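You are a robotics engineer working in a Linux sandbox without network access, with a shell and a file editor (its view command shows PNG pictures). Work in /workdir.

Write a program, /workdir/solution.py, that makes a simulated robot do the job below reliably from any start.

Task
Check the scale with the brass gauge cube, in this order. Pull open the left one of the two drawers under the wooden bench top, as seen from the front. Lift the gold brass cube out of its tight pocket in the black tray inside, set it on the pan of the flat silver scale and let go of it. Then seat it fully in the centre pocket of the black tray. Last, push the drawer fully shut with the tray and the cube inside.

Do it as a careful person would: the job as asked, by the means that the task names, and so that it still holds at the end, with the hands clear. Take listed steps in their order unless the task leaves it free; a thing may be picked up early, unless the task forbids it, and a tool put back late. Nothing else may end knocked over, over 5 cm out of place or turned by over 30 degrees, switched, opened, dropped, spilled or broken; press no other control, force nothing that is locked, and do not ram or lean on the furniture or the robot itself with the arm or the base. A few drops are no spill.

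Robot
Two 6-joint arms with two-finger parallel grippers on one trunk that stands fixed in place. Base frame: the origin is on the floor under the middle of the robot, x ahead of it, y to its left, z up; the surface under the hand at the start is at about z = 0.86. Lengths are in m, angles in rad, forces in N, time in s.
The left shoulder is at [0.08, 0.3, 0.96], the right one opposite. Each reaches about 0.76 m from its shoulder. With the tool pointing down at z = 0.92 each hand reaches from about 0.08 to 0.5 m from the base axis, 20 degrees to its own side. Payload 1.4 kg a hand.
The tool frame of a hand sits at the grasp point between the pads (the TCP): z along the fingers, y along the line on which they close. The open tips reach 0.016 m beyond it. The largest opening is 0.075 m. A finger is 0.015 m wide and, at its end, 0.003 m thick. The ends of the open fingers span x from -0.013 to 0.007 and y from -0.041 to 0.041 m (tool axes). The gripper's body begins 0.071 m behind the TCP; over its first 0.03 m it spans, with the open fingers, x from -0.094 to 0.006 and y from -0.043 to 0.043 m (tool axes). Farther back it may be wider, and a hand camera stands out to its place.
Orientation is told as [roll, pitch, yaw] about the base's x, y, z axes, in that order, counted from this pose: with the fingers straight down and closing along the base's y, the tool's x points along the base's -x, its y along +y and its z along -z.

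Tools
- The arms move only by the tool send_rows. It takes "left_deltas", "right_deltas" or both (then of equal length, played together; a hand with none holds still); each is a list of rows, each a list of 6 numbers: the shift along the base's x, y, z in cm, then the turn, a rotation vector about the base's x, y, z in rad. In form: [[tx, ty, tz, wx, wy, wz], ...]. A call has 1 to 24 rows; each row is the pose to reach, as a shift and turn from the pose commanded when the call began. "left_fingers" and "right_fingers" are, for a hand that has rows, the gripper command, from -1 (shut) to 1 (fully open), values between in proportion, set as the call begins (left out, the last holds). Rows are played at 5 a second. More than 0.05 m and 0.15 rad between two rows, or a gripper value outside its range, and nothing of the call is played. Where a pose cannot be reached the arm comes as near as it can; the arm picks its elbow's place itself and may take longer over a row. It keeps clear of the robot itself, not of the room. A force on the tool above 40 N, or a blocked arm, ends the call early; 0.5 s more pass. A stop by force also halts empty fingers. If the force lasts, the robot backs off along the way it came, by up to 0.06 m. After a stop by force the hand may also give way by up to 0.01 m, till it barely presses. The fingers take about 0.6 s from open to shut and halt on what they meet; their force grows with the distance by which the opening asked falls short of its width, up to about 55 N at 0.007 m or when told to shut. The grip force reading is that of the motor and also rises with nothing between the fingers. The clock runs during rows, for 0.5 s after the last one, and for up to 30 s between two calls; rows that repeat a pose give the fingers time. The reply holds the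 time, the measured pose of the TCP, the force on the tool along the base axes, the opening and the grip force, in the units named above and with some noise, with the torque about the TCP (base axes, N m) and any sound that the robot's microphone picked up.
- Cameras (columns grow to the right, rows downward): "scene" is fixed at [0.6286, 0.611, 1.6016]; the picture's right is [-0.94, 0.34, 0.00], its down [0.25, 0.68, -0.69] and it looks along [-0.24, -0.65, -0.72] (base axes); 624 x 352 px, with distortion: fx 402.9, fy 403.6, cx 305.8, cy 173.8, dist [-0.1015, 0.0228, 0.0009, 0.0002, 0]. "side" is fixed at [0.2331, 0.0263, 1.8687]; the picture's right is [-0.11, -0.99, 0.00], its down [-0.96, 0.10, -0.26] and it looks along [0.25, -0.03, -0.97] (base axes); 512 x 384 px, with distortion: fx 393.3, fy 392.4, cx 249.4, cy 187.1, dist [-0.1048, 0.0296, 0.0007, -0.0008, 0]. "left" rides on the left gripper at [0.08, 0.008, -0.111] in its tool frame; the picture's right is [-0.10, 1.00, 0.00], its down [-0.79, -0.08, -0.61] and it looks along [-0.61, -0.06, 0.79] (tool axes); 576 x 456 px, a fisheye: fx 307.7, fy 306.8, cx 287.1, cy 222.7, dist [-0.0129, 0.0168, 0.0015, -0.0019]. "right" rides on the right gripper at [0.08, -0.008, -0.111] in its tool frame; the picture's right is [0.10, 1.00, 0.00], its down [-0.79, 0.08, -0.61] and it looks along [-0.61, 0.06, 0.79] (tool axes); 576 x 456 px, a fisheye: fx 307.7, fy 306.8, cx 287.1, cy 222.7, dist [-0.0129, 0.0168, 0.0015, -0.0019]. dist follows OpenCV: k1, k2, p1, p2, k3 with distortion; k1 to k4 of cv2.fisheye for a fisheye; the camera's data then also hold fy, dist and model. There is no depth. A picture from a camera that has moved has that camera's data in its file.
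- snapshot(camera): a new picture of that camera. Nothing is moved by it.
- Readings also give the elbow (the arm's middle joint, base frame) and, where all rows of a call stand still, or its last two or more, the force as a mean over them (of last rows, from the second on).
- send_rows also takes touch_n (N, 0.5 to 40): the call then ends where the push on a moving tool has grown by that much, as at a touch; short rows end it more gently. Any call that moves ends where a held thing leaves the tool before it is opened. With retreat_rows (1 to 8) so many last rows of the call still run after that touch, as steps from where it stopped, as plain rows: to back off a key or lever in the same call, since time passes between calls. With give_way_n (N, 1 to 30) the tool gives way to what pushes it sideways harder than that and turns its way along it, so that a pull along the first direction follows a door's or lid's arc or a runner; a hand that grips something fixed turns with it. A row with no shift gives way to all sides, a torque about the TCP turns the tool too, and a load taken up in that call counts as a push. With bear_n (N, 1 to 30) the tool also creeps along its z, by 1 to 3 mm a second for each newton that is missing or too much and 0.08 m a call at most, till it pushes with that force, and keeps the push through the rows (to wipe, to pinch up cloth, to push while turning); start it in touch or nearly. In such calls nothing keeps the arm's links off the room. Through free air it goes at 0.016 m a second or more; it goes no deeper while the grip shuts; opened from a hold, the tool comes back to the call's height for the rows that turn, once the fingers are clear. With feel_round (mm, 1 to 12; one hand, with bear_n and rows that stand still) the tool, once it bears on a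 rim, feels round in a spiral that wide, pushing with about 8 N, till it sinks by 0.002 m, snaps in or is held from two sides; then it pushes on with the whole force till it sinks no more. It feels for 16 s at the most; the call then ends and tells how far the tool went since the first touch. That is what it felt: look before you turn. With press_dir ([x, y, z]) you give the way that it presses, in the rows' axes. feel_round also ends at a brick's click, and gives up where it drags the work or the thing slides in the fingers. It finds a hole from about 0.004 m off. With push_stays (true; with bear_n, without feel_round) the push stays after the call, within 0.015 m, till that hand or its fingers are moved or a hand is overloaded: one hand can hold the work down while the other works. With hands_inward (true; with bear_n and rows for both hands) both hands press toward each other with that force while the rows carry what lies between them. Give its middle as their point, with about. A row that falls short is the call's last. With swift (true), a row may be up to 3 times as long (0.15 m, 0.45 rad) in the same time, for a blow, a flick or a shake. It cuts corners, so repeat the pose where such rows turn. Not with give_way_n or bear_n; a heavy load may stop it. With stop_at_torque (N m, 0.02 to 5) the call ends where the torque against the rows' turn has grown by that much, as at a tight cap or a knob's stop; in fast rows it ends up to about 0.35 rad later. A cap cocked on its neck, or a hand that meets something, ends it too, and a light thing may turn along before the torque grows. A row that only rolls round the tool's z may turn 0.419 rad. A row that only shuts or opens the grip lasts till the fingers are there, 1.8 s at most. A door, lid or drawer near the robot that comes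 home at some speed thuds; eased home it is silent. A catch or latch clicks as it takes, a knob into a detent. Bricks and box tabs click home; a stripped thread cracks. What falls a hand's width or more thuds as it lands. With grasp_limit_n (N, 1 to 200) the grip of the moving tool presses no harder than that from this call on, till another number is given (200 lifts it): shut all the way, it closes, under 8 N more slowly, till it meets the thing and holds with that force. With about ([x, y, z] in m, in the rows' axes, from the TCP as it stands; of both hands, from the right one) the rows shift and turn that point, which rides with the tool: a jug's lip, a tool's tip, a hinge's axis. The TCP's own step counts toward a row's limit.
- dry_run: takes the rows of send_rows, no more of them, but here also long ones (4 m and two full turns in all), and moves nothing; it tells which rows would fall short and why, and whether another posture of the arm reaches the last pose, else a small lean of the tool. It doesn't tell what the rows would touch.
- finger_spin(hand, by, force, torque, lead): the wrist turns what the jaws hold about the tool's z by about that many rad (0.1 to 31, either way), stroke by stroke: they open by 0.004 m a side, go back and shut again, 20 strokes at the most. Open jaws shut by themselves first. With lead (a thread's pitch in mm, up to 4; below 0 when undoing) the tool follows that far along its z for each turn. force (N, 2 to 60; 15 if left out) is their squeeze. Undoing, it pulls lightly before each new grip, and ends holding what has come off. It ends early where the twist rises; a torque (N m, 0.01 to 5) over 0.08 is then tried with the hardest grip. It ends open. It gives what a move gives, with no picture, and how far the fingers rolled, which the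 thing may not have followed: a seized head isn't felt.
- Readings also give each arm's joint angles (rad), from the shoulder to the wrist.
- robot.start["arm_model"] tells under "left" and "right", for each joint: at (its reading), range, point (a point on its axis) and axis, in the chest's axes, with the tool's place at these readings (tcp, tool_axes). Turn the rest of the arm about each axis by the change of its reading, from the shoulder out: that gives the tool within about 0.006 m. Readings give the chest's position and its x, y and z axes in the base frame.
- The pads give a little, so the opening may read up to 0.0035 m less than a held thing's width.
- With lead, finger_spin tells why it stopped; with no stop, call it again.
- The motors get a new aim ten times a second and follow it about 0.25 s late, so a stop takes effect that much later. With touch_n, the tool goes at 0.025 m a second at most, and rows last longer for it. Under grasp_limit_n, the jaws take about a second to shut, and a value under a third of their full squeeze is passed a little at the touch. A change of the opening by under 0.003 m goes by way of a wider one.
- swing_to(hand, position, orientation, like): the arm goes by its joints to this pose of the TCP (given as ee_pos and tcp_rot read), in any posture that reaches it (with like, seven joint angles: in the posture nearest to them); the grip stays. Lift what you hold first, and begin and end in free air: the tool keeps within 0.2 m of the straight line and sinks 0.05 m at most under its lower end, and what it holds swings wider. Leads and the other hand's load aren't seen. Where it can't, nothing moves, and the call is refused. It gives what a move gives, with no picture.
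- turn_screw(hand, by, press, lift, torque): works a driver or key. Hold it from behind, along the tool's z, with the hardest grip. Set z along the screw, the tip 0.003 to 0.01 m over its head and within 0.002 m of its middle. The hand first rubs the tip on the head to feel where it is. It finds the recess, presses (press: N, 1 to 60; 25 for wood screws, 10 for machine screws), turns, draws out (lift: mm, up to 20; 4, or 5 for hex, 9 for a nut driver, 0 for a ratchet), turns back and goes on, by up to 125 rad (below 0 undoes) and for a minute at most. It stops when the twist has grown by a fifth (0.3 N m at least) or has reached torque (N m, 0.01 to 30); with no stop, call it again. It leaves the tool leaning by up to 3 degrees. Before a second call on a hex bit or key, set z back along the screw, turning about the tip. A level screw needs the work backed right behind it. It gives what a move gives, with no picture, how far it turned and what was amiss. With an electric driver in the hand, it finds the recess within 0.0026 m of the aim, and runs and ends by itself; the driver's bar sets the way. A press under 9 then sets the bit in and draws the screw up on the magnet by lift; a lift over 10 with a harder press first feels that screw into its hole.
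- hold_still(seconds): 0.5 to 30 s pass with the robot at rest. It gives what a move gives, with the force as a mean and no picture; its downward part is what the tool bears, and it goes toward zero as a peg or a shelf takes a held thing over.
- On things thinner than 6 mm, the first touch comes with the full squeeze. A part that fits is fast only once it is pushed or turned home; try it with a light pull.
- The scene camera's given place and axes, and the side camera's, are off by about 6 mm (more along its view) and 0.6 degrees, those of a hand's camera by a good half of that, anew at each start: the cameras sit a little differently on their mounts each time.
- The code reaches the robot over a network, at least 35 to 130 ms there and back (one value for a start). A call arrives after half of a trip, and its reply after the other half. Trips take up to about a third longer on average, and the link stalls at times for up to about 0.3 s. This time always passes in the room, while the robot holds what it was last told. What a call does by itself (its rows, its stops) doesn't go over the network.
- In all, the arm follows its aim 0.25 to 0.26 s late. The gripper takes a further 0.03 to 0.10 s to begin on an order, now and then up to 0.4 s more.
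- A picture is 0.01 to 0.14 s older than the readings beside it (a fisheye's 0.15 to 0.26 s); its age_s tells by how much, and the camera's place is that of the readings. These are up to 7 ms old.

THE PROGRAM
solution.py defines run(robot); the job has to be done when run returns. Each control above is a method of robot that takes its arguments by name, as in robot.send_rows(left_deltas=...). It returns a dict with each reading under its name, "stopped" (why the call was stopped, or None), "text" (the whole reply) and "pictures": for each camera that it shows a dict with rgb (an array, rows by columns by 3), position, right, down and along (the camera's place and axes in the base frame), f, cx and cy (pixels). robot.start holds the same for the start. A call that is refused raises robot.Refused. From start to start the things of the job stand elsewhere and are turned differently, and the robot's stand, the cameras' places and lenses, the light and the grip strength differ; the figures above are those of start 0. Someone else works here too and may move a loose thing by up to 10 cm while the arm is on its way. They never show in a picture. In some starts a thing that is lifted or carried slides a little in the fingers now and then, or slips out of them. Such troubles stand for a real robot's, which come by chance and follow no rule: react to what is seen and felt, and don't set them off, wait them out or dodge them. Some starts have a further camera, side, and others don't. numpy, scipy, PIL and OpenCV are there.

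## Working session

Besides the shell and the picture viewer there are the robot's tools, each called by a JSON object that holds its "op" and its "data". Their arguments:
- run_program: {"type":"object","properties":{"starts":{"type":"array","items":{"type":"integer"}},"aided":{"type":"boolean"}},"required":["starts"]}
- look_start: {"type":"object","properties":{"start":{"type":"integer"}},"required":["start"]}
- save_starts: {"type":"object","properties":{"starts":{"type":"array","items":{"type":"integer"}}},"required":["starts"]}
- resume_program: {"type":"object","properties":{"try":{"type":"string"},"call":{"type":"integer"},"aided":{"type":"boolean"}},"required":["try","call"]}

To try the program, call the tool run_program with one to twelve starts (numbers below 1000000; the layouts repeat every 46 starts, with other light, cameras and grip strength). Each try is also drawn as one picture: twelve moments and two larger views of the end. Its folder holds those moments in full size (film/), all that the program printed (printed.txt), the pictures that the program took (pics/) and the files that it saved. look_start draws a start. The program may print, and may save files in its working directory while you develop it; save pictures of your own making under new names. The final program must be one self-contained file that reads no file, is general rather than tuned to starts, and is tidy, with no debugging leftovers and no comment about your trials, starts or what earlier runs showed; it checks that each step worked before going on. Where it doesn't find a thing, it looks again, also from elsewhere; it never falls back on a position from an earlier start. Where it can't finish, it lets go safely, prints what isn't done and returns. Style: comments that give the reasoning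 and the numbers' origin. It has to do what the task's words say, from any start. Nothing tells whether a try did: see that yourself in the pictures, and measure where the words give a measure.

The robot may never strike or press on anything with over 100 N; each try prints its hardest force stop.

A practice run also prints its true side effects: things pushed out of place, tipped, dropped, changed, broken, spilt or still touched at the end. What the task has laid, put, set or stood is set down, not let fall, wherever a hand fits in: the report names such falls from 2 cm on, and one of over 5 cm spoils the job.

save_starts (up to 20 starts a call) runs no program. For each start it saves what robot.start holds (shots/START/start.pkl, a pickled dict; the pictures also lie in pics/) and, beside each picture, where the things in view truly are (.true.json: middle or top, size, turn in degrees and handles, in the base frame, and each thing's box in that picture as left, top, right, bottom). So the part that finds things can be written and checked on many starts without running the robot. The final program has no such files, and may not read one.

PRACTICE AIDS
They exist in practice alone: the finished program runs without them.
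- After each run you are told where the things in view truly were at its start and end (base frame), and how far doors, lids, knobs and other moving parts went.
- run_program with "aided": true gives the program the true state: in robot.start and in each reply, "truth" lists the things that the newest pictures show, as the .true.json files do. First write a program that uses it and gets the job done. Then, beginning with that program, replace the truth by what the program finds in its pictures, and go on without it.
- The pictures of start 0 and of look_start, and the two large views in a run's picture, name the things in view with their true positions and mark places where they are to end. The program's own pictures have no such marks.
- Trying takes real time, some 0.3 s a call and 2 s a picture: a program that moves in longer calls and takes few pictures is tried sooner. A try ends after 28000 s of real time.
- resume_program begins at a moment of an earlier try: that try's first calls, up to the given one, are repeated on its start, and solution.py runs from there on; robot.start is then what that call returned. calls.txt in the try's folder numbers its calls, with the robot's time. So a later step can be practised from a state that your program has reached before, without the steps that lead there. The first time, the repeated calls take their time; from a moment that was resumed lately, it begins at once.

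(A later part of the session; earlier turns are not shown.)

```bash
cd /workdir && cat src/35_finding.py src/36_bench.py
```

```text
# ---------------------------------------------------------------------------
# Finding the things.  Poses go in and come out in the frame that the view is told in.
# ---------------------------------------------------------------------------

def find_flat(view, image, step, size, outline, guess, span):
    """Fit a flat thing that lies at guess, or within span of it: (pose, support)."""
    # A hand's camera is up to some centimetres and degrees off its reckoned pose.
    starts = [guess] + [find_rectangle(view, image, step, size, guess.shifted(rise * UP), span,
                                       np.arange(-40, 46, 10) * DEG, max(size) / 70)[0]
                        for rise in (-0.025, 0, 0.025) if span]
    reach = int(np.clip(0.025 * view.focal[0] / np.linalg.norm(guess.p - view.eye), 8, 48))
    fits = [fit_edges(view, image, outline, start, 0.015 if span else 0.008, 3 * DEG, reach)
            for start in starts]
    # A thing of another size would match too, but only at another height.
    return max(fits, key=lambda fit: fit[1] - 2 * abs(fit[0].p[2] - guess.p[2]))


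def find_tray(view, guess, span):
    """The cubes in it hide up to a third of its edges."""
    pose, support = find_flat(view, view.light, 0.25, [TRAY_SIDE] * 2, tray_outline, guess, span)
    return pose if support > 0.6 else None


def find_scale(view, guess, span):
    """Other things on the bench may match three of its sides, so nearly all must show."""
    # Grey reads within 0.09 of zero under any colour cast; blue things must not pass for it.
    image = np.where(cv2.erode(view.warmth, np.ones((5, 5))) < -0.18, np.float32(0.3), view.warmth)
    pose, support = find_flat(view, image, 0.12, SCALE_SIZE, scale_outline, guess, span)
    return pose if support > 0.85 else None


def find_cube(view, guess, span, lean, yaws=(0,)):
    """Look for the cube within span of guess, and turned from it by about lean, per axis,
    around one of yaws (degrees).  Its range comes from its apparent size, to about 2 %."""
    best, up = (None, 0.6), guess.R[:, 2]
    for pixel, area in gold_patches(view):
        ray = view.ray(pixel)
        way = up if ray @ up < -0.3 else ray  # a flat view cannot be ranged by the height
        reach = (guess.p - view.eye) @ way / (ray @ way)
        middle = view.eye + reach * ray
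        face = (view.focal[0] * CUBE / reach) ** 2
        if reach < 0 or np.linalg.norm(middle - guess.p) > span or not 0.15 < area / face < 3:
            continue
        for yaw in yaws:
            fit = fit_cube(view, Pose(middle, guess.R @ about(2, yaw * DEG)), 0.06 * reach, lean)
            best = max(best, fit, key=lambda fit: fit[1])
    return best[0]


def squared(pose, like):
    """The one of a square thing's four poses that is turned least from like."""
    quarters = np.round((like.inverse() @ pose).yaw / (np.pi / 2))
    return Pose(pose.p, pose.R @ about(2, -quarters * np.pi / 2))


# Finding the bench.  Each of these refers the view to the bench's frame, as far as it can.

SHIFTS = np.arange(-0.04, 0.041, 0.002)[:, None]


def register_level(view, seen, height):
    """By a thing that was seen with this pose, but is known to lie level at this height."""
    level = pivoted(view.tool.p, seen.R @ about(2, -seen.yaw))
    view.refer_to(level @ upright((level.local(seen.p)[2] - height) * UP))


def register_top(view):
    """By the front edge of the wooden top."""
    height = SLAB_BOTTOM if view.eye[0] < BENCH_EDGE else BENCH_TOP
    slab = edge((BENCH_EDGE, -0.4, height), (BENCH_EDGE, 0.4, height), (1, 0, 1), 0.08, 80)
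    pose, score = slide_edges(view, view.warmth, slab, SHIFTS * FORWARD,
                              np.arange(-5, 5.1, 0.5) * DEG)
    if score > 0.2:
        view.refer_to(pose)


def register_drawer(view, openings):
    """By the open drawer's walls.  Gives the opening, looked for near each of those given."""
    # The walls' tops are lighter than their inner faces, and so is the floor.
    front, walls = PANEL_BACK - min(openings) + 0.03, []
    for side in (1, -1):
        y = side * DRAWER_HALF_WIDTH
        walls += [edge((front, y, WALL_TOP), (-0.04, y, WALL_TOP), (0, side, 0), 0.1, 30),
                  edge((front, y, DRAWER_FLOOR), (-0.04, y, DRAWER_FLOOR), (0, -side, 0), 0.1, 30)]
    pose, score = slide_edges(view, view.light, np.vstack(walls), SHIFTS * LEFTWARD)
    if score > 0.4:
        view.refer_to(pose)
    panel = edge((PANEL_BACK, -0.3, PANEL_TOP), (PANEL_BACK, 0.3, PANEL_TOP), -FORWARD, 0.1, 60)
    shifts = np.vstack([SHIFTS - opening for opening in openings]) * FORWARD
    pose, score = slide_edges(view, view.light, panel, shifts, width=0.0015)
    return min(-pose.p[0], DRAWER_TRAVEL) if score > 0.4 else openings[0]


def register_roughly(view):
    """By the longest edge of wood that faces the robot, for a view told in the base frame.
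    Gives the bench's frame, whose origin is not yet at the handle; or None."""
    tool = view.tool
    slab = edge((BENCH_EDGE, -0.7, 0.843), (BENCH_EDGE, 0.7, 0.843), (1, 0, 0.5), 0.25, 70)
    bench, score = slide_edges(view, view.wood, slab, np.arange(0.25, 0.95, 0.01)[:, None] * FORWARD,
                               np.arange(-80, 81, 2) * DEG, 0.02, ORIGIN.p)
    if score < 0.3:
        return None
    view.refer_to(bench)
    register_top(view)
    return tool @ view.tool.inverse()


def register_left_end(view):
    """By the front of the top and that front's left end.  Tells whether they show."""
    view.refer_to(upright(view.eye * LEFTWARD))
    slab = edge((BENCH_EDGE, -0.6, SLAB_BOTTOM), (BENCH_EDGE, 0.6, SLAB_BOTTOM), UP, 0.08, 60)
    bench, score = slide_edges(view, view.warmth, slab, 3 * SHIFTS * UP,
                               np.arange(-12, 12.1, 1) * DEG, 0.008)
    along = np.arange(-1, 1, 0.005)
    pixels = view.project(bench.place(along[:, None] * LEFTWARD + [BENCH_EDGE, 0, 0.845]))
    votes = np.sign(sample(view.warmth, pixels) - 0.08) * sample(view.free, pixels)
    end = np.argmax(np.cumsum(votes))  # the split with most wood on its right and least on its left
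    view.refer_to(bench @ upright((0, along[end] - BENCH_LEFT_END, 0)))
    return score > 0.4 and votes[max(end - 40, 0):end].sum() > 25 and votes[end + 1:end + 13].sum() < -8


def front_edges(eye):
    """The long edges of the bench's front, seen from near the handle: where the dark grey
    begins and ends, the top of the wood, and its lower corner if the underside shows."""
    def slope(line):
        return (line[1] - eye[2]) / (line[0] - eye[0])

    corner = (BENCH_EDGE, SLAB_BOTTOM, UP)
    lines = [min((PANEL_FRONT, PANEL_BOTTOM, -UP), (RAIL_FRONT, RAIL_BOTTOM, -UP), key=slope),
             min((PANEL_FRONT, PANEL_TOP, UP), corner, key=slope)]
    if slope(corner) > slope(lines[1]) + 0.04:
        lines.append(corner)
    if eye[2] < BENCH_TOP:
        lines.append((BENCH_EDGE, BENCH_TOP, -UP))
    return np.vstack([edge((x, -0.2, z), (x, 0.2, z), rising, 0.25, 50) for x, z, rising in lines])


def register_front(view):
    """By the edges of the shut drawer's front, from near by.  Tells whether they show."""
    bright = np.percentile(view.light, 80)
    image = view.wood + np.minimum(view.light, bright)
    not_grey = np.float32((view.light > bright - 0.3) | (view.warmth > 0.08))
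    panel = np.array(list(itertools.product([PANEL_FRONT], np.linspace(-0.2, 0.2, 21),
                                            (0.7, 0.715, 0.73, 0.78))))

    def astray(points):
        """The share of the panel's points that miss the dark grey.  The shelf and the floor
        below have long edges too; this tells the panel from them."""
        return np.mean(sample(not_grey * view.free, view.project(points)), -1)

    shifts = np.array(list(itertools.product(np.arange(-0.05, 0.1, 0.004), [0],
                                             np.arange(-0.06, 0.061, 0.003))))
    shares = astray(panel + shifts[:, None])
    rough, _ = slide_edges(view, image, front_edges(view.eye), shifts[shares < shares.min() + 0.1],
                           np.arange(-6, 7, 3) * DEG, 0.003)
    middle = upright(HANDLE_HEIGHT * UP)

    def edges_from(eye):
        return front_edges(eye + middle.p) - np.r_[middle.p, np.zeros(8)]

    fits = [fit_edges(view, image, edges_from, start @ middle, (0.02, 0.001, 0.02), 3 * DEG, 48)
            for start in (ORIGIN, rough)]
    pose, merit = max(((pose @ middle.inverse(), support - astray(pose.place(panel - middle.p)))
                       for pose, support in fits), key=lambda fit: fit[1])
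    view.refer_to(pose)
    return merit > 0.45


def register_handle(view, span):
    """By the handle, looked for up to span along the front.  Tells whether it shows.
    The chrome's glints and dark streaks stand out from the plain panel around it."""
    busy = abs(view.light - cv2.GaussianBlur(view.light, (0, 0), 2))
    busy = cv2.GaussianBlur(np.minimum(busy, 0.1), (0, 0), 2)
    half = HANDLE_LENGTH / 2
    bow = np.vstack([np.linspace((0, -half, 0), (0, half, 0), 24),
                     *(np.linspace((0, y, 0), (PANEL_FRONT, y, 0), 6) for y in (-half, half))])
    beside = np.vstack([np.linspace((0, y + 0.015 * np.sign(y), 0), (0, 2 * y, 0), 12)
                        for y in (-half, half)])
    shifts = np.array(list(itertools.product([0], np.arange(-span, span, 0.003), SHIFTS[:, 0] / 2)))
    means = []
    for points in (bow, beside):
        pixels = view.project(points + shifts[:, None] + HANDLE_HEIGHT * UP)
        free = sample(view.free, pixels)
        means.append(np.sum(sample(busy, pixels) * free, 1) / np.maximum(free.sum(1), 0.8 * len(points)))
    best = np.argmax(means[0] - means[1])
    view.refer_to(upright(shifts[best]))
    return means[0][best] - means[1][best] > 0.02
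```

```bash
cd /workdir && cat src/40_arm.py src/50_room.py src/60_motion.py
```

```text
# ---------------------------------------------------------------------------
# The arms' build (lengths and ranges from the robot's arm model)
# ---------------------------------------------------------------------------

SIGN = {"left": 1, "right": -1}
SHOULDER = {side: np.array([0.06, 0.3 * sign, 0.96]) for side, sign in SIGN.items()}
SHOULDER_OFFSET, UPPER_ARM, WRIST_LINK = 0.02, 0.264, 0.074
FOREARM, FOREARM_CRANK = np.hypot(0.245, 0.06), np.arctan2(0.06, 0.245)
WRIST_TO_TCP = np.array([0.044, 0, 0.1663])
# Joints: heading, lift, elbow bend, nod, sway, roll.
# With the elbow bent by under 0.3 rad, small moves take large swings of the joints and
# their friction reads as a large force; keeping that bend costs only 0.006 m of reach.
JOINT_LOW = np.array([-2.5, -1.535, 0.3, -1.535, -1.535, -2.059])
JOINT_HIGH = np.array([2.5, 2.059, 2.81, 1.535, 1.535, 2.059])
LONGEST_SPAN = (UPPER_ARM + FOREARM) * np.cos(JOINT_LOW[2] / 2)


def joints_for(side, P, R):
    """Joint angles for tool poses, and the room left: the angle to the nearest joint limit,
    where a centimetre of spare reach counts as 0.2 rad.  Negative means out of reach."""
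    wrist = P - R @ WRIST_TO_TCP - SHOULDER[side]
    heading = np.arctan2(wrist[..., 1], wrist[..., 0])
    M = about(2, -heading) @ R @ TOOL_DOWN
    pitch = np.arctan2(M[..., 0, 2], M[..., 2, 2])
    sway = -np.arcsin(np.clip(M[..., 1, 2], -1, 1))
    roll = np.arctan2(M[..., 1, 0], M[..., 1, 1])
    out = np.hypot(wrist[..., 0], wrist[..., 1]) - SHOULDER_OFFSET + WRIST_LINK * np.sin(pitch)
    up = wrist[..., 2] + WRIST_LINK * np.cos(pitch)
    span = np.hypot(out, up)
    bend = np.arccos(np.clip((span ** 2 - UPPER_ARM ** 2 - FOREARM ** 2)
                             / (2 * UPPER_ARM * FOREARM), -1, 1))
    lift = np.arctan2(out, up) - np.arctan2(FOREARM * np.sin(bend),
                                            UPPER_ARM + FOREARM * np.cos(bend))
    nod = wrapped(pitch - lift - bend - FOREARM_CRANK + np.pi)
    joints = np.stack([heading, lift, bend, nod, sway, roll], -1)
    room = np.minimum(joints - JOINT_LOW, JOINT_HIGH - joints)
    room[..., 2] = np.minimum(20 * (LONGEST_SPAN - span), JOINT_HIGH[2] - bend)
    return joints, room.min(-1)


def chain(side, joints):
    """Tool places and axes for joint angles, and points along the arm."""
    heading, lift, bend, nod, sway, roll = np.moveaxis(joints, -1, 0)
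    pitch = nod + lift + bend + FOREARM_CRANK - np.pi
    plane = about(2, heading)

    def way(angle):
        return plane[..., 0] * np.sin(angle)[..., None] + UP * np.cos(angle)[..., None]

    elbow = SHOULDER[side] + SHOULDER_OFFSET * plane[..., 0] + UPPER_ARM * way(lift)
    knuckle = elbow + FOREARM * way(lift + bend)
    wrist = knuckle - WRIST_LINK * way(pitch)
    motor = wrist + 0.06 * way(pitch + np.pi / 2)
    R = plane @ about(1, pitch) @ about(0, sway) @ about(2, roll) @ TOOL_DOWN
    along = [elbow + share * (knuckle - elbow) for share in (0, 0.25, 0.5, 0.75, 1)]
    return wrist + R @ WRIST_TO_TCP, R, np.stack(along + [wrist, motor], -2)


ARM_RADII = [0.05, 0.04, 0.04, 0.04, 0.05, 0.04, 0.04]
# Balls (x, y, z, radius) in the tool's frame that cover a finger (y from its pad; the
# first two are its tip), and the gripper's body with the camera on its stalk.
FINGER_BALLS = np.array([[0.003, 0.001, 0.012, 0.004], [-0.009, 0.001, 0.012, 0.004],
                         [-0.001, 0.005, -0.018, 0.008], [-0.026, 0.005, -0.02, 0.008],
                         [-0.004, 0.011, -0.046, 0.012], [-0.045, 0.011, -0.04, 0.012],
                         [-0.08, 0.011, -0.049, 0.012]])
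BODY_BALLS = np.array([[x, y, -0.078, 0.021] for x in (-0.014, -0.074) for y in (-0.026, 0.026)]
                      + [[-0.044, 0, z, 0.031] for z in (-0.105, -0.135)]
                      + [[x, 0, -0.117, 0.012] for x in (0.0, 0.03, 0.055)]
                      + [[0.085, 0, -0.118, 0.021]])
TIPS, FINGERS = 4, 2 * len(FINGER_BALLS)  # so many of an arm's balls come first


def balls(side, joints, gap, lean):
    """Middles and radii of balls that cover the arm at these joint readings, where the
    readings lean the hand by this much."""
    P, R, arm = chain(side, joints)
    fingers = (FINGER_BALLS + [0, gap / 2, 0, 0])[:, None] * [[1, 1, 1, 1], [1, -1, 1, 1]]
    hand = np.vstack([fingers.reshape(-1, 4), BODY_BALLS])
    middles = P[..., None, :] + hand[:, :3] @ np.swapaxes(R, -1, -2) @ lean
    return np.concatenate([middles, arm], -2), np.r_[hand[:, 3], ARM_RADII]


# ---------------------------------------------------------------------------
# Obstacles
# ---------------------------------------------------------------------------

# Boxes as (low corner, high corner).  The robot's own: shoulder beam, column and mast.
BEAM_FRONT = 0.167
TRUNK = [((-0.07, -0.425, 0.81), (BEAM_FRONT, 0.425, 0.89)),
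         ((-0.07, -0.07, 0), (0.07, 0.07, 0.81)), ((-0.06, -0.03, 0.89), (0.0, 0.03, 2.0))]
# The bench: its top, what is under it, the second drawer's handle, and the tall
# instruments along its back.
BENCH = [((BENCH_EDGE, -1.2, SLAB_BOTTOM), (0.8, BENCH_LEFT_END, BENCH_TOP)),
         ((PANEL_FRONT, -1.2, 0), (0.8, BENCH_LEFT_END, SLAB_BOTTOM)),
         ((-0.006, -0.78, 0.745), (PANEL_FRONT, -0.64, 0.77)),
         ((0.28, -1.2, BENCH_TOP), (0.8, BENCH_LEFT_END, 1.4))]
DRAWER = [((PANEL_FRONT, -0.35, PANEL_BOTTOM), (PANEL_BACK, 0.35, PANEL_TOP)),
          ((PANEL_BACK, -0.34, PANEL_BOTTOM), (0.55, -DRAWER_HALF_WIDTH, WALL_TOP)),
          ((PANEL_BACK, DRAWER_HALF_WIDTH, PANEL_BOTTOM), (0.55, 0.34, WALL_TOP)),
          ((PANEL_BACK, -0.34, PANEL_BOTTOM), (0.55, 0.34, DRAWER_FLOOR))]
HANDLE = [((-0.006, -0.07, 0.745), (PANEL_FRONT, 0.07, 0.77))]
# The tray is as high as the cubes in it, and the scale as its button.
TRAY = [((-TRAY_SIDE / 2, -TRAY_SIDE / 2, -TRAY_THICKNESS),
         (TRAY_SIDE / 2, TRAY_SIDE / 2, CUBE - POCKET_DEPTH))]
SCALE = [((-SCALE_SIZE[0] / 2, -SCALE_SIZE[1] / 2, BENCH_TOP - SCALE_TOP),
          (SCALE_SIZE[0] / 2, SCALE_SIZE[1] / 2, 0.003))]


def distance(points, boxes):
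    """From each point to the nearest box; negative inside one."""
    nearest = np.inf
    for low, high in boxes:
        x, y, z = (np.maximum(a - points[..., i], points[..., i] - b)
                   for i, (a, b) in enumerate(zip(low, high)))
        outside = np.sqrt(np.maximum(x, 0) ** 2 + np.maximum(y, 0) ** 2 + np.maximum(z, 0) ** 2)
        nearest = np.minimum(nearest, outside + np.minimum(np.maximum(np.maximum(x, y), z), 0))
    return nearest


def widest_opening(bench):
    """How far the drawer can come out before its front meets the robot's shoulder beam."""
    out = np.arange(0, DRAWER_TRAVEL - 0.005, 0.005)
    rim = np.linspace((PANEL_FRONT, -0.335, PANEL_TOP), (PANEL_FRONT, 0.335, PANEL_TOP), 15)
    free = bench.place(rim - out[:, None, None] * FORWARD)[..., 0].min(1) > BEAM_FRONT
    return out[max(np.cumprod(free).sum() - 1, 0)]


class Stand:
    """The tray or the scale: a flat thing for the cube to stand on, by which a hand also
    takes its bearings.  Its top, the cube's foot on it and the ground round it are heights."""

    def __init__(self, name, find, boxes, top, foot, ground):
        self.name, self.find, self.boxes = name, find, boxes
        self.top, self.foot, self.ground = top, foot, ground
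        self.pose, self.lost = None, True

    def put(self, pose):
        self.pose, self.lost = upright([*pose.p[:2], self.top], pose.yaw), False

    def footing(self, point):
        """The height at which a cube at this point stands."""
        on_it = self.pose is not None and distance(self.pose.local(point) * [1, 1, 0], self.boxes) < 0
        return self.foot if on_it else self.ground


class Room:
    """What is known of the workplace.  Places of things are kept in the bench's frame."""

    def __init__(self):
        self.opening = 0.0
        self.tray = Stand("tray", find_tray, TRAY, TRAY_TOP, TRAY_TOP - POCKET_DEPTH, DRAWER_FLOOR)
        self.scale = Stand("scale", find_scale, SCALE, SCALE_TOP, SCALE_TOP, BENCH_TOP)
        self.cube = None
        self.arms = []

    def stand_near(self, point):
        return self.scale if point[2] > SLAB_BOTTOM else self.tray

    def slide_to(self, opening):
        """Note a new opening of the drawer; what lies in it goes along."""
        by, self.opening = (self.opening - opening) * FORWARD, opening
        if self.tray.pose is not None:
            self.tray.pose = self.tray.pose.shifted(by)
        if self.cube is not None and self.cube.p[2] < SLAB_BOTTOM:
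            self.cube = self.cube.shifted(by)

    def clearance(self, arm, joints, gap, working=False, opening=None):
        """The least distance of the arm from anything, for each set of joint angles.
        At work, the fingertips may touch, and the fingers may go between the cubes."""
        middles, radii = balls(arm.side, joints, gap, arm.lean)
        on_bench = arm.bench.local(middles)
        opening = np.asarray(self.opening if opening is None else opening)
        in_drawer = on_bench + opening[..., None, None] * FORWARD
        # The controller keeps a centimetre or so from the trunk by itself.
        found = [distance(middles, TRUNK) - 0.01, distance(on_bench, BENCH + self.clutter()),
                 distance(in_drawer, DRAWER)]
        fine = [distance(in_drawer, HANDLE)]
        for stand, group in ((self.tray, fine), (self.scale, found)):
            if stand.pose is not None:
                group.append(distance(stand.pose.local(on_bench), stand.boxes))
        found = np.min(found, 0)
        first = FINGERS if working else 0
        found[..., first:] = np.minimum(found, np.min(fine, 0))[..., first:]
        return (found - radii)[..., TIPS if working else 0:].min(-1)

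    def clutter(self):
        """Hand tools up to 0.09 m high may lie on the top, except right beside the scale."""
        spans = [(-1.2, BENCH_LEFT_END)]
        if self.scale.pose is not None:
            middle = self.scale.pose.p[1]
            spans = [(-1.2, middle - 0.22), (middle + 0.33, BENCH_LEFT_END)]
        return [((0.0, low, BENCH_TOP), (0.8, high, BENCH_TOP + 0.09)) for low, high in spans]

    def overhang(self, points):
        """How far points lie outside the ground plan of the open drawer and the top behind it."""
        side = DRAWER_HALF_WIDTH - 0.04
        plan = [((PANEL_BACK - self.opening + 0.04, -side, 0), (0.8, side, 2)),
                ((BENCH_EDGE + 0.04, -1.2, 0), (0.8, side, 2))]
        return np.maximum(distance(points, plan), 0)

# ---------------------------------------------------------------------------
# Moving
# ---------------------------------------------------------------------------

FULL_GAP = 0.075
SAG = 0.01 * UP  # the tool usually rests so far under its command


class Trouble(Exception):
    """A step did not work out; its caller may look again and retry."""


def backing(R):
    """The way to back off from work: halfway between upward and along the fingers."""
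    return unit(UP - R[..., 2])


class Arm:
    """One arm.  Its pose and aim, and the goals of its moves, are in terms of its readings.
    The tool truly lies some millimetres and some degrees off those: the first is taken up
    in where this arm places the bench, and the second in its lean."""

    def __init__(self, robot, side, room):
        self.robot, self.side, self.room = robot, side, room
        self.bench = upright((2, 0, 0))  # out of reach, until it is found
        self.lean = np.eye(3)
        self.clicks = 0
        self.read(robot.start)
        self.aim = self.pose
        picture = robot.start["pictures"][side]
        self.mount = self.camera_pose(picture).inverse() @ self.pose
        # Folded up at its own side, it is out of the other arm's way.
        self.rest = Pose(np.array([0.24, 0.44 * SIGN[side], 1.1]),
                         pointing(0.65 * SIGN[side], 35 * DEG))
        self.random = np.random.default_rng(0)
        room.arms.append(self)

    @staticmethod
    def camera_pose(picture):
        axes = np.array([picture[name] for name in ("right", "down", "along")], float)
        return Pose(np.array(picture["position"], float), turn(turn_vector(axes.T)))

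    def read(self, reply):
        R = Rotation.from_euler("xyz", reply[self.side + "_tcp_rot"]).as_matrix() @ TOOL_DOWN
        self.pose = Pose(np.array(reply[self.side + "_ee_pos"], float), R)
        self.gap = reply[self.side + "_finger_gap"]

    @property
    def joints(self):
        return joints_for(self.side, *self.pose)[0]

    @property
    def other(self):
        return next(arm for arm in self.room.arms if arm is not self)

    def bounds(self):
        middles, radii = balls(self.side, self.joints, self.gap, self.lean)
        return (middles - radii[:, None]).min(0), (middles + radii[:, None]).max(0)

    @property
    def tool(self):
        """The tool's true pose in the bench's frame."""
        return Pose(self.bench.local(self.pose.p), (self.lean @ self.bench.R).T @ self.pose.R)

    def reading(self, tool):
        """What the readings say when the tool has this pose in the bench's frame."""
        return Pose(self.bench.place(tool.p), self.lean @ self.bench.R @ tool.R)

    def adopt(self, tool):
        """Take the tool to have this pose in the bench's frame just now."""
        self.bench = self.bench.shifted(self.pose.p - self.bench.place(tool.p))
        self.lean = self.pose.R @ (self.bench.R @ tool.R).T

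    def look(self):
        """A picture from the hand, told in the bench's frame."""
        time.sleep(0.4)  # a picture is up to 0.26 s old, and the arm has only just stopped
        picture = self.robot.snapshot(camera=self.side)["pictures"][self.side]
        self.pose = self.camera_pose(picture) @ self.mount
        view = View(picture, self.pose, self.gap)
        view.refer_to(self.pose @ self.tool.inverse())
        return view

    def within_reach(self, pose):
        joints, room = joints_for(self.side, *pose)
        if room > 0.02:
            return pose
        straighter = max(JOINT_LOW[2] + 0.02 - joints[2], 0)
        joints = joints - straighter / 2 * np.array([0, 1, 0, 1, 0, 0])
        return Pose(*chain(self.side, np.clip(joints, JOINT_LOW + 0.02, JOINT_HIGH - 0.02))[:2])

    def follow(self, poses, gap=None, **options):
        """Play poses, five a second.  Tells whether the arm got through them."""
        if gap is not None:
            options[self.side + "_fingers"] = float(np.clip(2 * gap / FULL_GAP - 1, -1, 1))
        for first in range(0, len(poses), 24):
            part = poses[first:first + 24]
            rows = [np.r_[100 * (p - self.aim.p), turn_vector(R @ self.aim.R.T)].tolist()
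                    for p, R in part]
            try:
                reply = self.robot.send_rows(**{self.side + "_deltas": rows}, **options)
            except self.robot.Refused as refusal:
                raise Trouble(f"a move was refused ({refusal})") from None
            self.read(reply)
            self.clicks += "click" in reply["text"]
            if reply["stopped"] or "out of reach" in reply["text"]:
                self.aim = self.pose  # the command now lies about where the tool got to
                return False
            self.aim = part[-1]
        return True

    def line(self, *goals, step=0.02, **options):
        """Command straight ways through goals, in rows of at most step (m) and 0.12 rad."""
        poses = [self.aim]
        for goal in map(self.within_reach, goals):
            start = poses[-1]
            shift, spin = goal.p - start.p, turn_vector(goal.R @ start.R.T)
            count = 1 + int(max(np.linalg.norm(shift) / step, np.linalg.norm(spin) / 0.12))
            poses += [Pose(start.p + share * shift, turn(share * spin) @ start.R)
                      for share in np.arange(1, count + 1) / count]
        return self.follow(poses[1:], **options)

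    def grip(self, gap, rows=4, **options):
        self.follow([self.aim] * rows, gap, **options)

    def press(self, way, force, within=0.1):
        """Creep along way, by this much at most, until a catch clicks, or the tool stands still
        and bears on something with this much more force than before."""
        start, clicks = self.pose.p, self.clicks
        while (self.pose.p - start) @ way < within:
            before = self.pose.p
            self.follow([self.aim] * 6, bear_n=force, press_dir=way.tolist())
            self.aim = self.pose
            if (self.pose.p - before) @ way < 0.0015 or self.clicks > clicks:
                return
        raise Trouble(f"the {self.side} hand met nothing where it pressed")

    def withdraw(self, by):
        self.nudge(self.pose.shifted(by * backing(self.pose.R)))

    # Shoulder and elbow stick and slip by some millimetres, while the wrist follows at once, so
    # a short straight move comes out crooked.  Near the pocket, the shoulder alone therefore
    # raises and lowers the tool: however jerkily it does so, the tool stays on one arc.

    @property
    def stoop(self):
        """The change of the joint angles per metre that the tool is lowered on that arc."""
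        return np.eye(6)[1] / np.linalg.norm((self.pose.p - SHOULDER[self.side])[:2])

    def bend(self, change):
        if not self.line(Pose(*chain(self.side, joints_for(self.side, *self.aim)[0] + change)[:2]),
                         step=0.005):
            raise Trouble(f"the {self.side} hand was stopped at its work")

    def lift(self, by):
        """Rise by about so much; the first centimetres of command may only undo friction."""
        goal = self.pose.p[2] + by
        for _ in range(7):
            if self.pose.p[2] < goal - 0.002:
                self.bend(-self.stoop * max(goal - self.pose.p[2], 0.006))

    def descend(self, goal, short):
        """Get on the arc through goal, and come down it until short of goal, or until the
        command has run 0.01 m ahead because the tool has landed (which presses with 5 N).
        The tool may pitch by 3 degrees, if that lets the elbow stay as it is."""
        pitches = about(2, self.joints[0]) @ about(1, np.linspace(-3, 3, 61) * DEG)
        options = joints_for(self.side, goal.p, pitches @ about(2, -self.joints[0]) @ goal.R)[0]
        ahead = 0.0
        for _ in range(25):
            change = options[np.argmin(abs(options[:, 2] - self.joints[2]))] - self.joints
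            down, change[1] = change[1] / self.stoop[1] - short, 0
            aside = np.linalg.norm(chain(self.side, self.joints + change)[0] - self.pose.p)
            down = min(down, 0.003) if down > 0.002 and aside < 0.003 else 0
            if (not down and aside < 0.0007) or ahead > (0.01 if short < 0 else 0.02):
                return
            height = self.pose.p[2]
            self.bend(change + down * self.stoop)
            ahead = max(ahead + down - 1.5 * (height - self.pose.p[2]), 0) if down else ahead

    def nudge(self, goal, step=0.01, **options):
        """Move by what is missing to goal.  Friction and sag hold the tool off its command;
        that lead is kept, within 0.022 m and 0.1 rad of the usual, which also bounds any push."""
        lead, twist = self.aim.p - self.pose.p - SAG, turn_vector(self.aim.R @ self.pose.R.T)
        lead *= min(1, 0.022 / max(np.linalg.norm(lead), 1e-9))
        twist *= min(1, 0.1 / max(np.linalg.norm(twist), 1e-9))
        return self.line(Pose(goal.p + SAG + lead, turn(twist) @ goal.R), step=step, **options)

    def haul(self, goal):
        """Draw a load on to goal, letting the command lead by as much as that takes, and
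        then ease off, so that the hand does not spring away when it lets go."""
        for _ in range(2):
            missing = goal - self.pose.p
            if np.linalg.norm(missing) < 0.005 or not self.line(self.aim.shifted(missing)):
                break
        self.line(self.aim.shifted((self.pose.p - self.aim.p) * [0.7, 0.7, 0]))

    def settle(self, goal, tolerance=0.002, rounds=3, **options):
        for _ in range(rounds):
            if not self.nudge(goal, **options):
                return False
            if np.linalg.norm(goal.p - self.pose.p) < tolerance:
                break
        return True

    def route(self, goal, gap, loaded):
        """Joint angles at the corners of a short way to goal that keeps off the obstacles:
        two corners between its ends are drawn at random, ever nearer the best so far."""
        start, (end, room) = joints_for(self.side, *self.aim)[0], joints_for(self.side, *goal)
        if room < -0.4:
            raise Trouble(f"a place is out of the {self.side} arm's reach")
        end = joints_for(self.side, *self.within_reach(goal))[0]
        best = np.linspace(start, end, 4)
        for spread in (0, 0.5, 0.3, 0.2, 0.1, 0.05):
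            ways = np.tile(best, (150 if spread else 1, 1, 1))
            ways[1:, 1:3] = np.clip(ways[1:, 1:3] + spread * (
                self.random.normal(size=(len(ways) - 1, 1, 6))
                + 0.6 * self.random.normal(size=(len(ways) - 1, 2, 6))),
                JOINT_LOW + 0.1, JOINT_HIGH - 0.1)
            joints = np.concatenate([np.linspace(ways[:, i], ways[:, i + 1], 12, axis=1)
                                     for i in range(3)], 1)
            P = chain(self.side, joints)[0]
            steps = (np.linalg.norm(np.diff(P, axis=1), axis=-1)
                     + 0.1 * np.linalg.norm(np.diff(joints, axis=1), axis=-1))
            middles, radii = balls(self.side, joints, gap, self.lean)
            clear = np.minimum(self.room.clearance(self, joints, gap),
                               (distance(middles, [self.other.bounds()]) - radii).min(-1))
            # The readings may be 0.02 m off, so coming within 0.05 m begins to cost.
            toll = 1 + (np.maximum(0.05 - clear, 0) / 0.01) ** 2 + 200 * (clear < 0)
            if loaded:  # carry low, and over a surface
                toll += 300 * self.room.overhang(self.bench.local(P)) + 10 * np.maximum(
                    P[..., 2] - SCALE_TOP, 0)
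            choice = np.argmin(np.sum(steps * (toll[:, 1:] + toll[:, :-1]), 1))
            best, clear = ways[choice], clear[choice]
            if not spread and not loaded and clear.min() > 0.045:
                break
        if clear.min() < min(clear[0], clear[-1], 0.015) - 0.01:
            raise Trouble(f"the {self.side} arm finds no free way")
        return best

    def swing(self, corners_, step, gap=None):
        """Go through joint angles in rows of at most step (m) and 0.13 rad."""
        fine = np.vstack([np.linspace(a, b, 200) for a, b in zip(corners_, corners_[1:])])
        P, R, _ = chain(self.side, fine)
        turns = np.linalg.norm(turn_vector(R[1:] @ np.swapaxes(R[:-1], 1, 2)), axis=-1)
        rows = np.cumsum(np.maximum(np.linalg.norm(np.diff(P, axis=0), axis=-1) / step,
                                    turns / 0.13))
        picks = np.searchsorted(rows, np.linspace(0, rows[-1], int(rows[-1]) + 2)[1:-1]) + 1
        return self.follow([Pose(P[i], R[i]) for i in [*picks, -1]], gap)

    def travel(self, goal, gap=None, loaded=False):
        """Go to goal round the obstacles."""
        if np.linalg.norm(self.aim.p - self.pose.p) > 0.02:
            self.aim = self.pose  # pressing has moved the command by an untold amount
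        for _ in range(3):
            way = self.route(goal, max(self.gap, gap or 0), loaded)
            if self.swing(way, 0.025 if loaded else 0.04, gap):
                return
            if loaded and self.gap < CUBE / 2:
                raise Trouble("the cube has slipped out of the fingers")
        raise Trouble(f"the {self.side} arm was stopped on its way")

    @property
    def parked(self):
        return np.linalg.norm(self.aim.p - self.rest.p) < 0.02

    def park(self):
        if not self.parked:
            self.travel(self.rest)
```

```bash
cd /workdir && cat src/70_plan.py src/72_transfer.py src/90_run.py
```

```text
# ---------------------------------------------------------------------------
# Choosing tool poses, in the bench's frame
# ---------------------------------------------------------------------------

EYE = np.array([0.08, 0.0, -0.111])     # a hand's camera in its tool's frame
SIGHT = np.array([-0.31, 0.0, 0.951])   # the middle of its view that the gripper leaves free
HANDLE_GAP = 0.05
OUT_OF_THE_QUESTION = 1000              # as a cost


def vantage(arm, target, range_, tilt):
    """The cost of a tool pose, and that pose, from which the arm's camera sees target from
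    about range_ away with the fingers near this tilt."""
    toward = np.arctan2(*(target - arm.bench.local(SHOULDER[arm.side]))[1::-1])
    headings, tilts, ranges = np.array(list(itertools.product(
        toward + np.arange(-60, 61, 15) * DEG, np.arange(0, 61, 5) * DEG, (1, 1.15, 1.3, 1.5)))).T
    R = pointing(headings, tilts)
    P = target - (range_ * ranges)[:, None] * (R @ SIGHT) - R @ EYE
    joints, room = joints_for(arm.side, *arm.reading(Pose(P, R)))
    clear = arm.room.clearance(arm, joints, FULL_GAP)
    cost = (abs(tilts - tilt) + 0.3 * abs(wrapped(headings)) + ranges
            + 10 * np.maximum(0.25 - room, 0) + 100 * np.maximum(0.05 - clear, 0))
    best = np.argmin(cost)
    return cost[best], Pose(P[best], R[best])


def plan_pull(arm):
    """The arm's best way to draw the handle out: (merit, tool poses).
    The jaws close on the bar from above and below, nearly level to pass under the top,
    and pivot down about it on the way so that the wrist stays off the trunk."""
    out = np.arange(0, widest_opening(arm.bench) + 0.005, 0.01)
    options = np.array(list(itertools.product(
        (-90, 90), range(-40, 41, 10), (70, 78, 86), (10, 20, 30, 45, 60), (-0.02, 0, 0.02))))
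    roll, swivel, first, last = options.T[:4, :, None] * DEG
    aside = options[:, 4:]
    tilt = first + (last - first) * np.clip((out - 0.03) / 0.35, 0, 1)
    R = pointing(0, tilt) @ about(2, roll) @ about(1, swivel)
    P = np.stack(np.broadcast_arrays(0.003 - out, aside, HANDLE_HEIGHT), -1)
    joints, room = joints_for(arm.side, *arm.reading(Pose(P, R)))
    before = joints_for(arm.side, *arm.reading(Pose(P[:, 0] - 0.1 * R[:, 0, :, 2], R[:, 0])))[1]
    # The pads reach 0.016 m beyond the TCP, so a grip 0.007 m short still holds.  If even that
    # seems out of reach, the nearest will do for a closer look.
    least = min(-0.14, room[:, 0].max() - 0.2)
    usable = np.flatnonzero((room[:, 0] > least) & (before > 0.1))
    if not len(usable):
        return -np.inf, []
    joints, room = joints[usable], room[usable]
    free = arm.room.clearance(arm, joints, 0.012, True, out) > 0.008
    count = np.cumprod(free & ((room > 0.15) | (out < 0.03)), 1).sum(1)
    under_top = arm.room.clearance(arm, joints[:, 0], HANDLE_GAP, True, 0.0)
    merit = (0.01 * count + 3 * np.minimum(under_top, 0.02)
             + 0.2 * np.minimum(room[:, 0], 0.3) + np.minimum(room[:, 0], 0)
             - (0.05 * abs(swivel) + 0.5 * abs(aside) + 0.02 * (first - last))[usable, 0])
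    best = np.argmax(merit)
    return merit[best], [Pose(p, r) for p, r in zip(P[usable[best]], R[usable[best]])][:count[best]]


def strain(arm, P, R, gap, opening=None):
    """What it costs to work at tool poses near obstacles or joint limits.
    The balls overstate the arm, and a grip a few millimetres short still holds, so a
    slightly negative clearance or room is dear but not ruled out."""
    joints, room = joints_for(arm.side, *arm.reading(Pose(P, R)))
    clear, usable = np.full(room.shape, -0.01), room > -0.12
    if opening is not None:
        opening = np.broadcast_to(opening, room.shape)[usable]
    if usable.any():
        clear[usable] = arm.room.clearance(arm, joints[usable], gap, True, opening)
    shortfalls = ((0.03 - clear) / 0.01, (0.008 - clear) / 0.002, (0.3 - room) / 0.1, -room / 0.02)
    return sum(np.maximum(s, 0) ** 2 for s in shortfalls) + OUT_OF_THE_QUESTION * (clear < -0.006)


def best_way(costs, P, R):
    best = np.argmin(costs)
    return costs[best], [Pose(p, r) for p, r in zip(*(
        np.broadcast_to(a, P.shape[:2] + a.shape[2:])[best] for a in (P, R)))]


def plan_slide(arm, to):
    """The arm's best way to move the drawer by its rim, where the handle is too near the
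    trunk: (cost, tool poses, the first and the last above the rim)."""
    out = np.r_[arm.room.opening, np.linspace(arm.room.opening, to, 5), to]
    rise = np.array([0.05, 0, 0, 0, 0, 0, 0.05]) - 0.012
    grips = [(x, side * (DRAWER_HALF_WIDTH + 0.005), WALL_TOP, heading, tilt)
             for x in np.arange(0.1, 0.36, 0.02) for side in (1, -1) for heading in (0, 180)
             for tilt in (0, 15, 30, 45)]
    grips += [((PANEL_FRONT + PANEL_BACK) / 2, y, PANEL_TOP, heading, tilt)
              for y in np.arange(-0.28, 0.29, 0.04) for heading in (-90, 90) for tilt in (0, 15, 30)]
    grips = np.array(grips)[:, None]
    P = grips[..., :3] - out[:, None] * FORWARD + rise[:, None] * UP
    R = pointing(grips[..., 3] * DEG, grips[..., 4] * DEG)
    return best_way(strain(arm, P, R, FULL_GAP, out).max(1) + grips[:, 0, 4] / 60, P, R)


def plan_push(arm, opening):
    """The arm's best way to push the drawer shut with its closed fingertips, beside the
    handle: (cost, tool poses, the first two in front of the panel).
    The fingers start steep, between the trunk and the panel, and end flat, under the top."""
    out = np.r_[opening + 0.03, opening + 0.03, np.linspace(opening, 0, 12)]
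    options = np.array(list(itertools.product(
        (-90, 0, 90), (-30, 0, 30), (5, 20, 40, 60), (60, 75), (-0.3, -0.21, -0.12, 0.12, 0.21, 0.3))))
    roll, heading, first, last = options.T[:4, :, None] * DEG
    R = pointing(heading, last + (first - last) * np.minimum(out / opening, 1)) @ about(2, roll)
    tips = np.stack(np.broadcast_arrays(PANEL_FRONT - out, options[:, 4:], 0.775), -1)
    tips[:, 0, 2] += 0.07
    P = tips - R @ [0, 0, 0.016]
    costs = strain(arm, P, R, 0.0, np.minimum(out - 0.02, opening))
    return best_way(costs.max(1) + costs.mean(1) + (abs(heading) + 0.5 * (last - first))[:, 0], P, R)


# Carrying the cube.  The arms reach the pan only with the fingers tilted, often further
# than there is room for in the drawer.  A cube set down somewhat aslant rocks flat when
# let go; where that is not enough, it rests on the drawer's floor for a new grip.

TILTS = np.arange(-8, 69, 4) * DEG
WORK_GAP = 0.046                        # 0.01 m to spare on either side of the cube
HOLD = np.array([-0.003, 0.0, 0.006])   # the middle of the pads' ends, in the tool's frame
STAND_OFF = 0.11                        # a hand first looks from here: its reading may be 0.04 m off
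TIP_RISE = 0.011                        # of the fingertips over the cube's foot


def gripping(middle, heading, tilt):
    """Tool places and axes for a grip on a standing cube."""
    R = pointing(heading, tilt)
    below = np.asarray(0.01 * (np.cos(tilt) + abs(np.sin(tilt))))  # lowest tip, from HOLD
    return middle - R @ HOLD + UP * (below[..., None] + TIP_RISE - CUBE / 2), R


def grip_tilt(held):
    """The fingers' tilt at which a cube with this pose in the tool's frame is upright."""
    return np.arctan2(-held.R[0, 2], -held.R[2, 2])


class Sites:
    """Poses (bench frame) at which the cube may stand, with the cost of each, and the
    effort of a grip there by [arm, site, face, tilt]."""

    def __init__(self, room, cubes, costs=0.0, exact=False):
        self.cubes, self.exact = cubes, exact
        self.costs = costs + np.zeros(len(cubes))
        self.headings = np.array([cube.yaw for cube in cubes])[:, None] + np.arange(4) * np.pi / 2
        P, R = gripping(np.array([cube.p for cube in cubes])[:, None, None],
                        self.headings[..., None], TILTS)
        self.effort = np.array([np.max([strain(arm, P + back * backing(R), R, WORK_GAP)
                                        for back in (0, 0.035, 0.07, STAND_OFF)], 0) for arm in room.arms])
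        # The more the fingers tilt, the flatter the camera looks and the worse it judges range.
        self.effort += (np.maximum(TILTS, 0) / ((15 if exact else 60) * DEG)) ** 2

    def setting(self, arm, held):
        """The cost, by [site, face, tilt], of setting down a cube gripped at tilt held."""
        aslant = abs(TILTS - held)
        return (self.effort[arm] + self.costs[:, None, None] + (aslant / (12 * DEG)) ** 2
                + OUT_OF_THE_QUESTION * (aslant > (2.01 if self.exact else 29) * DEG))

    def taking(self, onward):
        """The cost, by [arm, site, face, tilt], of taking the cube on to one of onward."""
        later = [[min(sites.setting(arm, held).min() for sites in onward) for held in TILTS]
                 for arm in range(2)]
        return self.effort + np.array(later)[:, None, None]

    def leading_to(self, onward):
        self.costs = self.costs + self.taking(onward).min((0, 2, 3))
        return self


def pocket(tray):
    """The pose of a cube seated in the tray's centre pocket."""
    return tray @ upright(UP * (CUBE / 2 - POCKET_DEPTH))


def resting_sites(room, random):
    """Spots on the drawer's floor, clear of its walls and of the tray."""
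    spots = random.uniform([PANEL_BACK - room.opening + 0.06, -DRAWER_HALF_WIDTH + 0.06, 0],
                           [BENCH_EDGE - 0.05, DRAWER_HALF_WIDTH - 0.06, 0], (150, 3))
    spots += UP * (DRAWER_FLOOR + CUBE / 2)
    apart = distance(room.tray.pose.local(spots), TRAY)
    chosen = np.argsort(abs(apart - 0.09) + random.uniform(0, 0.2, len(spots)) + (apart < 0.05))[:60]
    return Sites(room, [upright(spots[i], random.uniform(0, np.pi / 2)) for i in chosen],
                 2.5 + 3 * apart[chosen] + OUT_OF_THE_QUESTION * (apart[chosen] < 0.05))


def destinations(room, weighed):
    """Where the cube may go next, each site priced with all that has to follow it."""
    random = np.random.default_rng(0)
    rests = resting_sites(room, random)
    onward = [Sites(room, [pocket(room.tray.pose)], exact=True)]
    onward.append(copy.copy(rests).leading_to(onward))
    if weighed:
        return onward
    # The cube's middle stays 0.023 m inside the pan's edge, and nearer its middle is better.
    spots = np.array(list(itertools.product((-0.05, -0.035, -0.02, 0), (-0.04, -0.02, 0, 0.02, 0.04),
                                            np.arange(0, 90, 15) * DEG)))
    pan = Sites(room, [room.scale.pose @ upright(PAN_MIDDLE + [x, y, CUBE / 2], yaw)
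                       for x, y, yaw in spots], (spots[:, 0] ** 2 + spots[:, 1] ** 2) / 0.04 ** 2)
    onward = [pan.leading_to(onward)]
    return onward + [rests.leading_to(onward)]


def cheapest(costs):
    return np.unravel_index(np.argmin(costs), costs.shape)


def run(robot):
    job = Job(robot)
    steps = [("open the left drawer", job.open_drawer, 4),
             ("set the cube on the scale", lambda: job.move_cube(weighed=False), 12),
             ("seat the cube in the centre pocket", lambda: job.move_cube(weighed=True), 16),
             ("shut the drawer", job.shut_drawer, 3)]
    try:
        while steps:
            job.persist(*steps[0][1:])
            print(f"Done: {steps.pop(0)[0]}.")
    except Trouble as trouble:
        print(f"Not done, since {trouble}: " + "; ".join(step[0] for step in steps) + ".")
    try:
        job.let_go()
    except Trouble as trouble:
        print(f"The arms are not folded away: {trouble}.")
```

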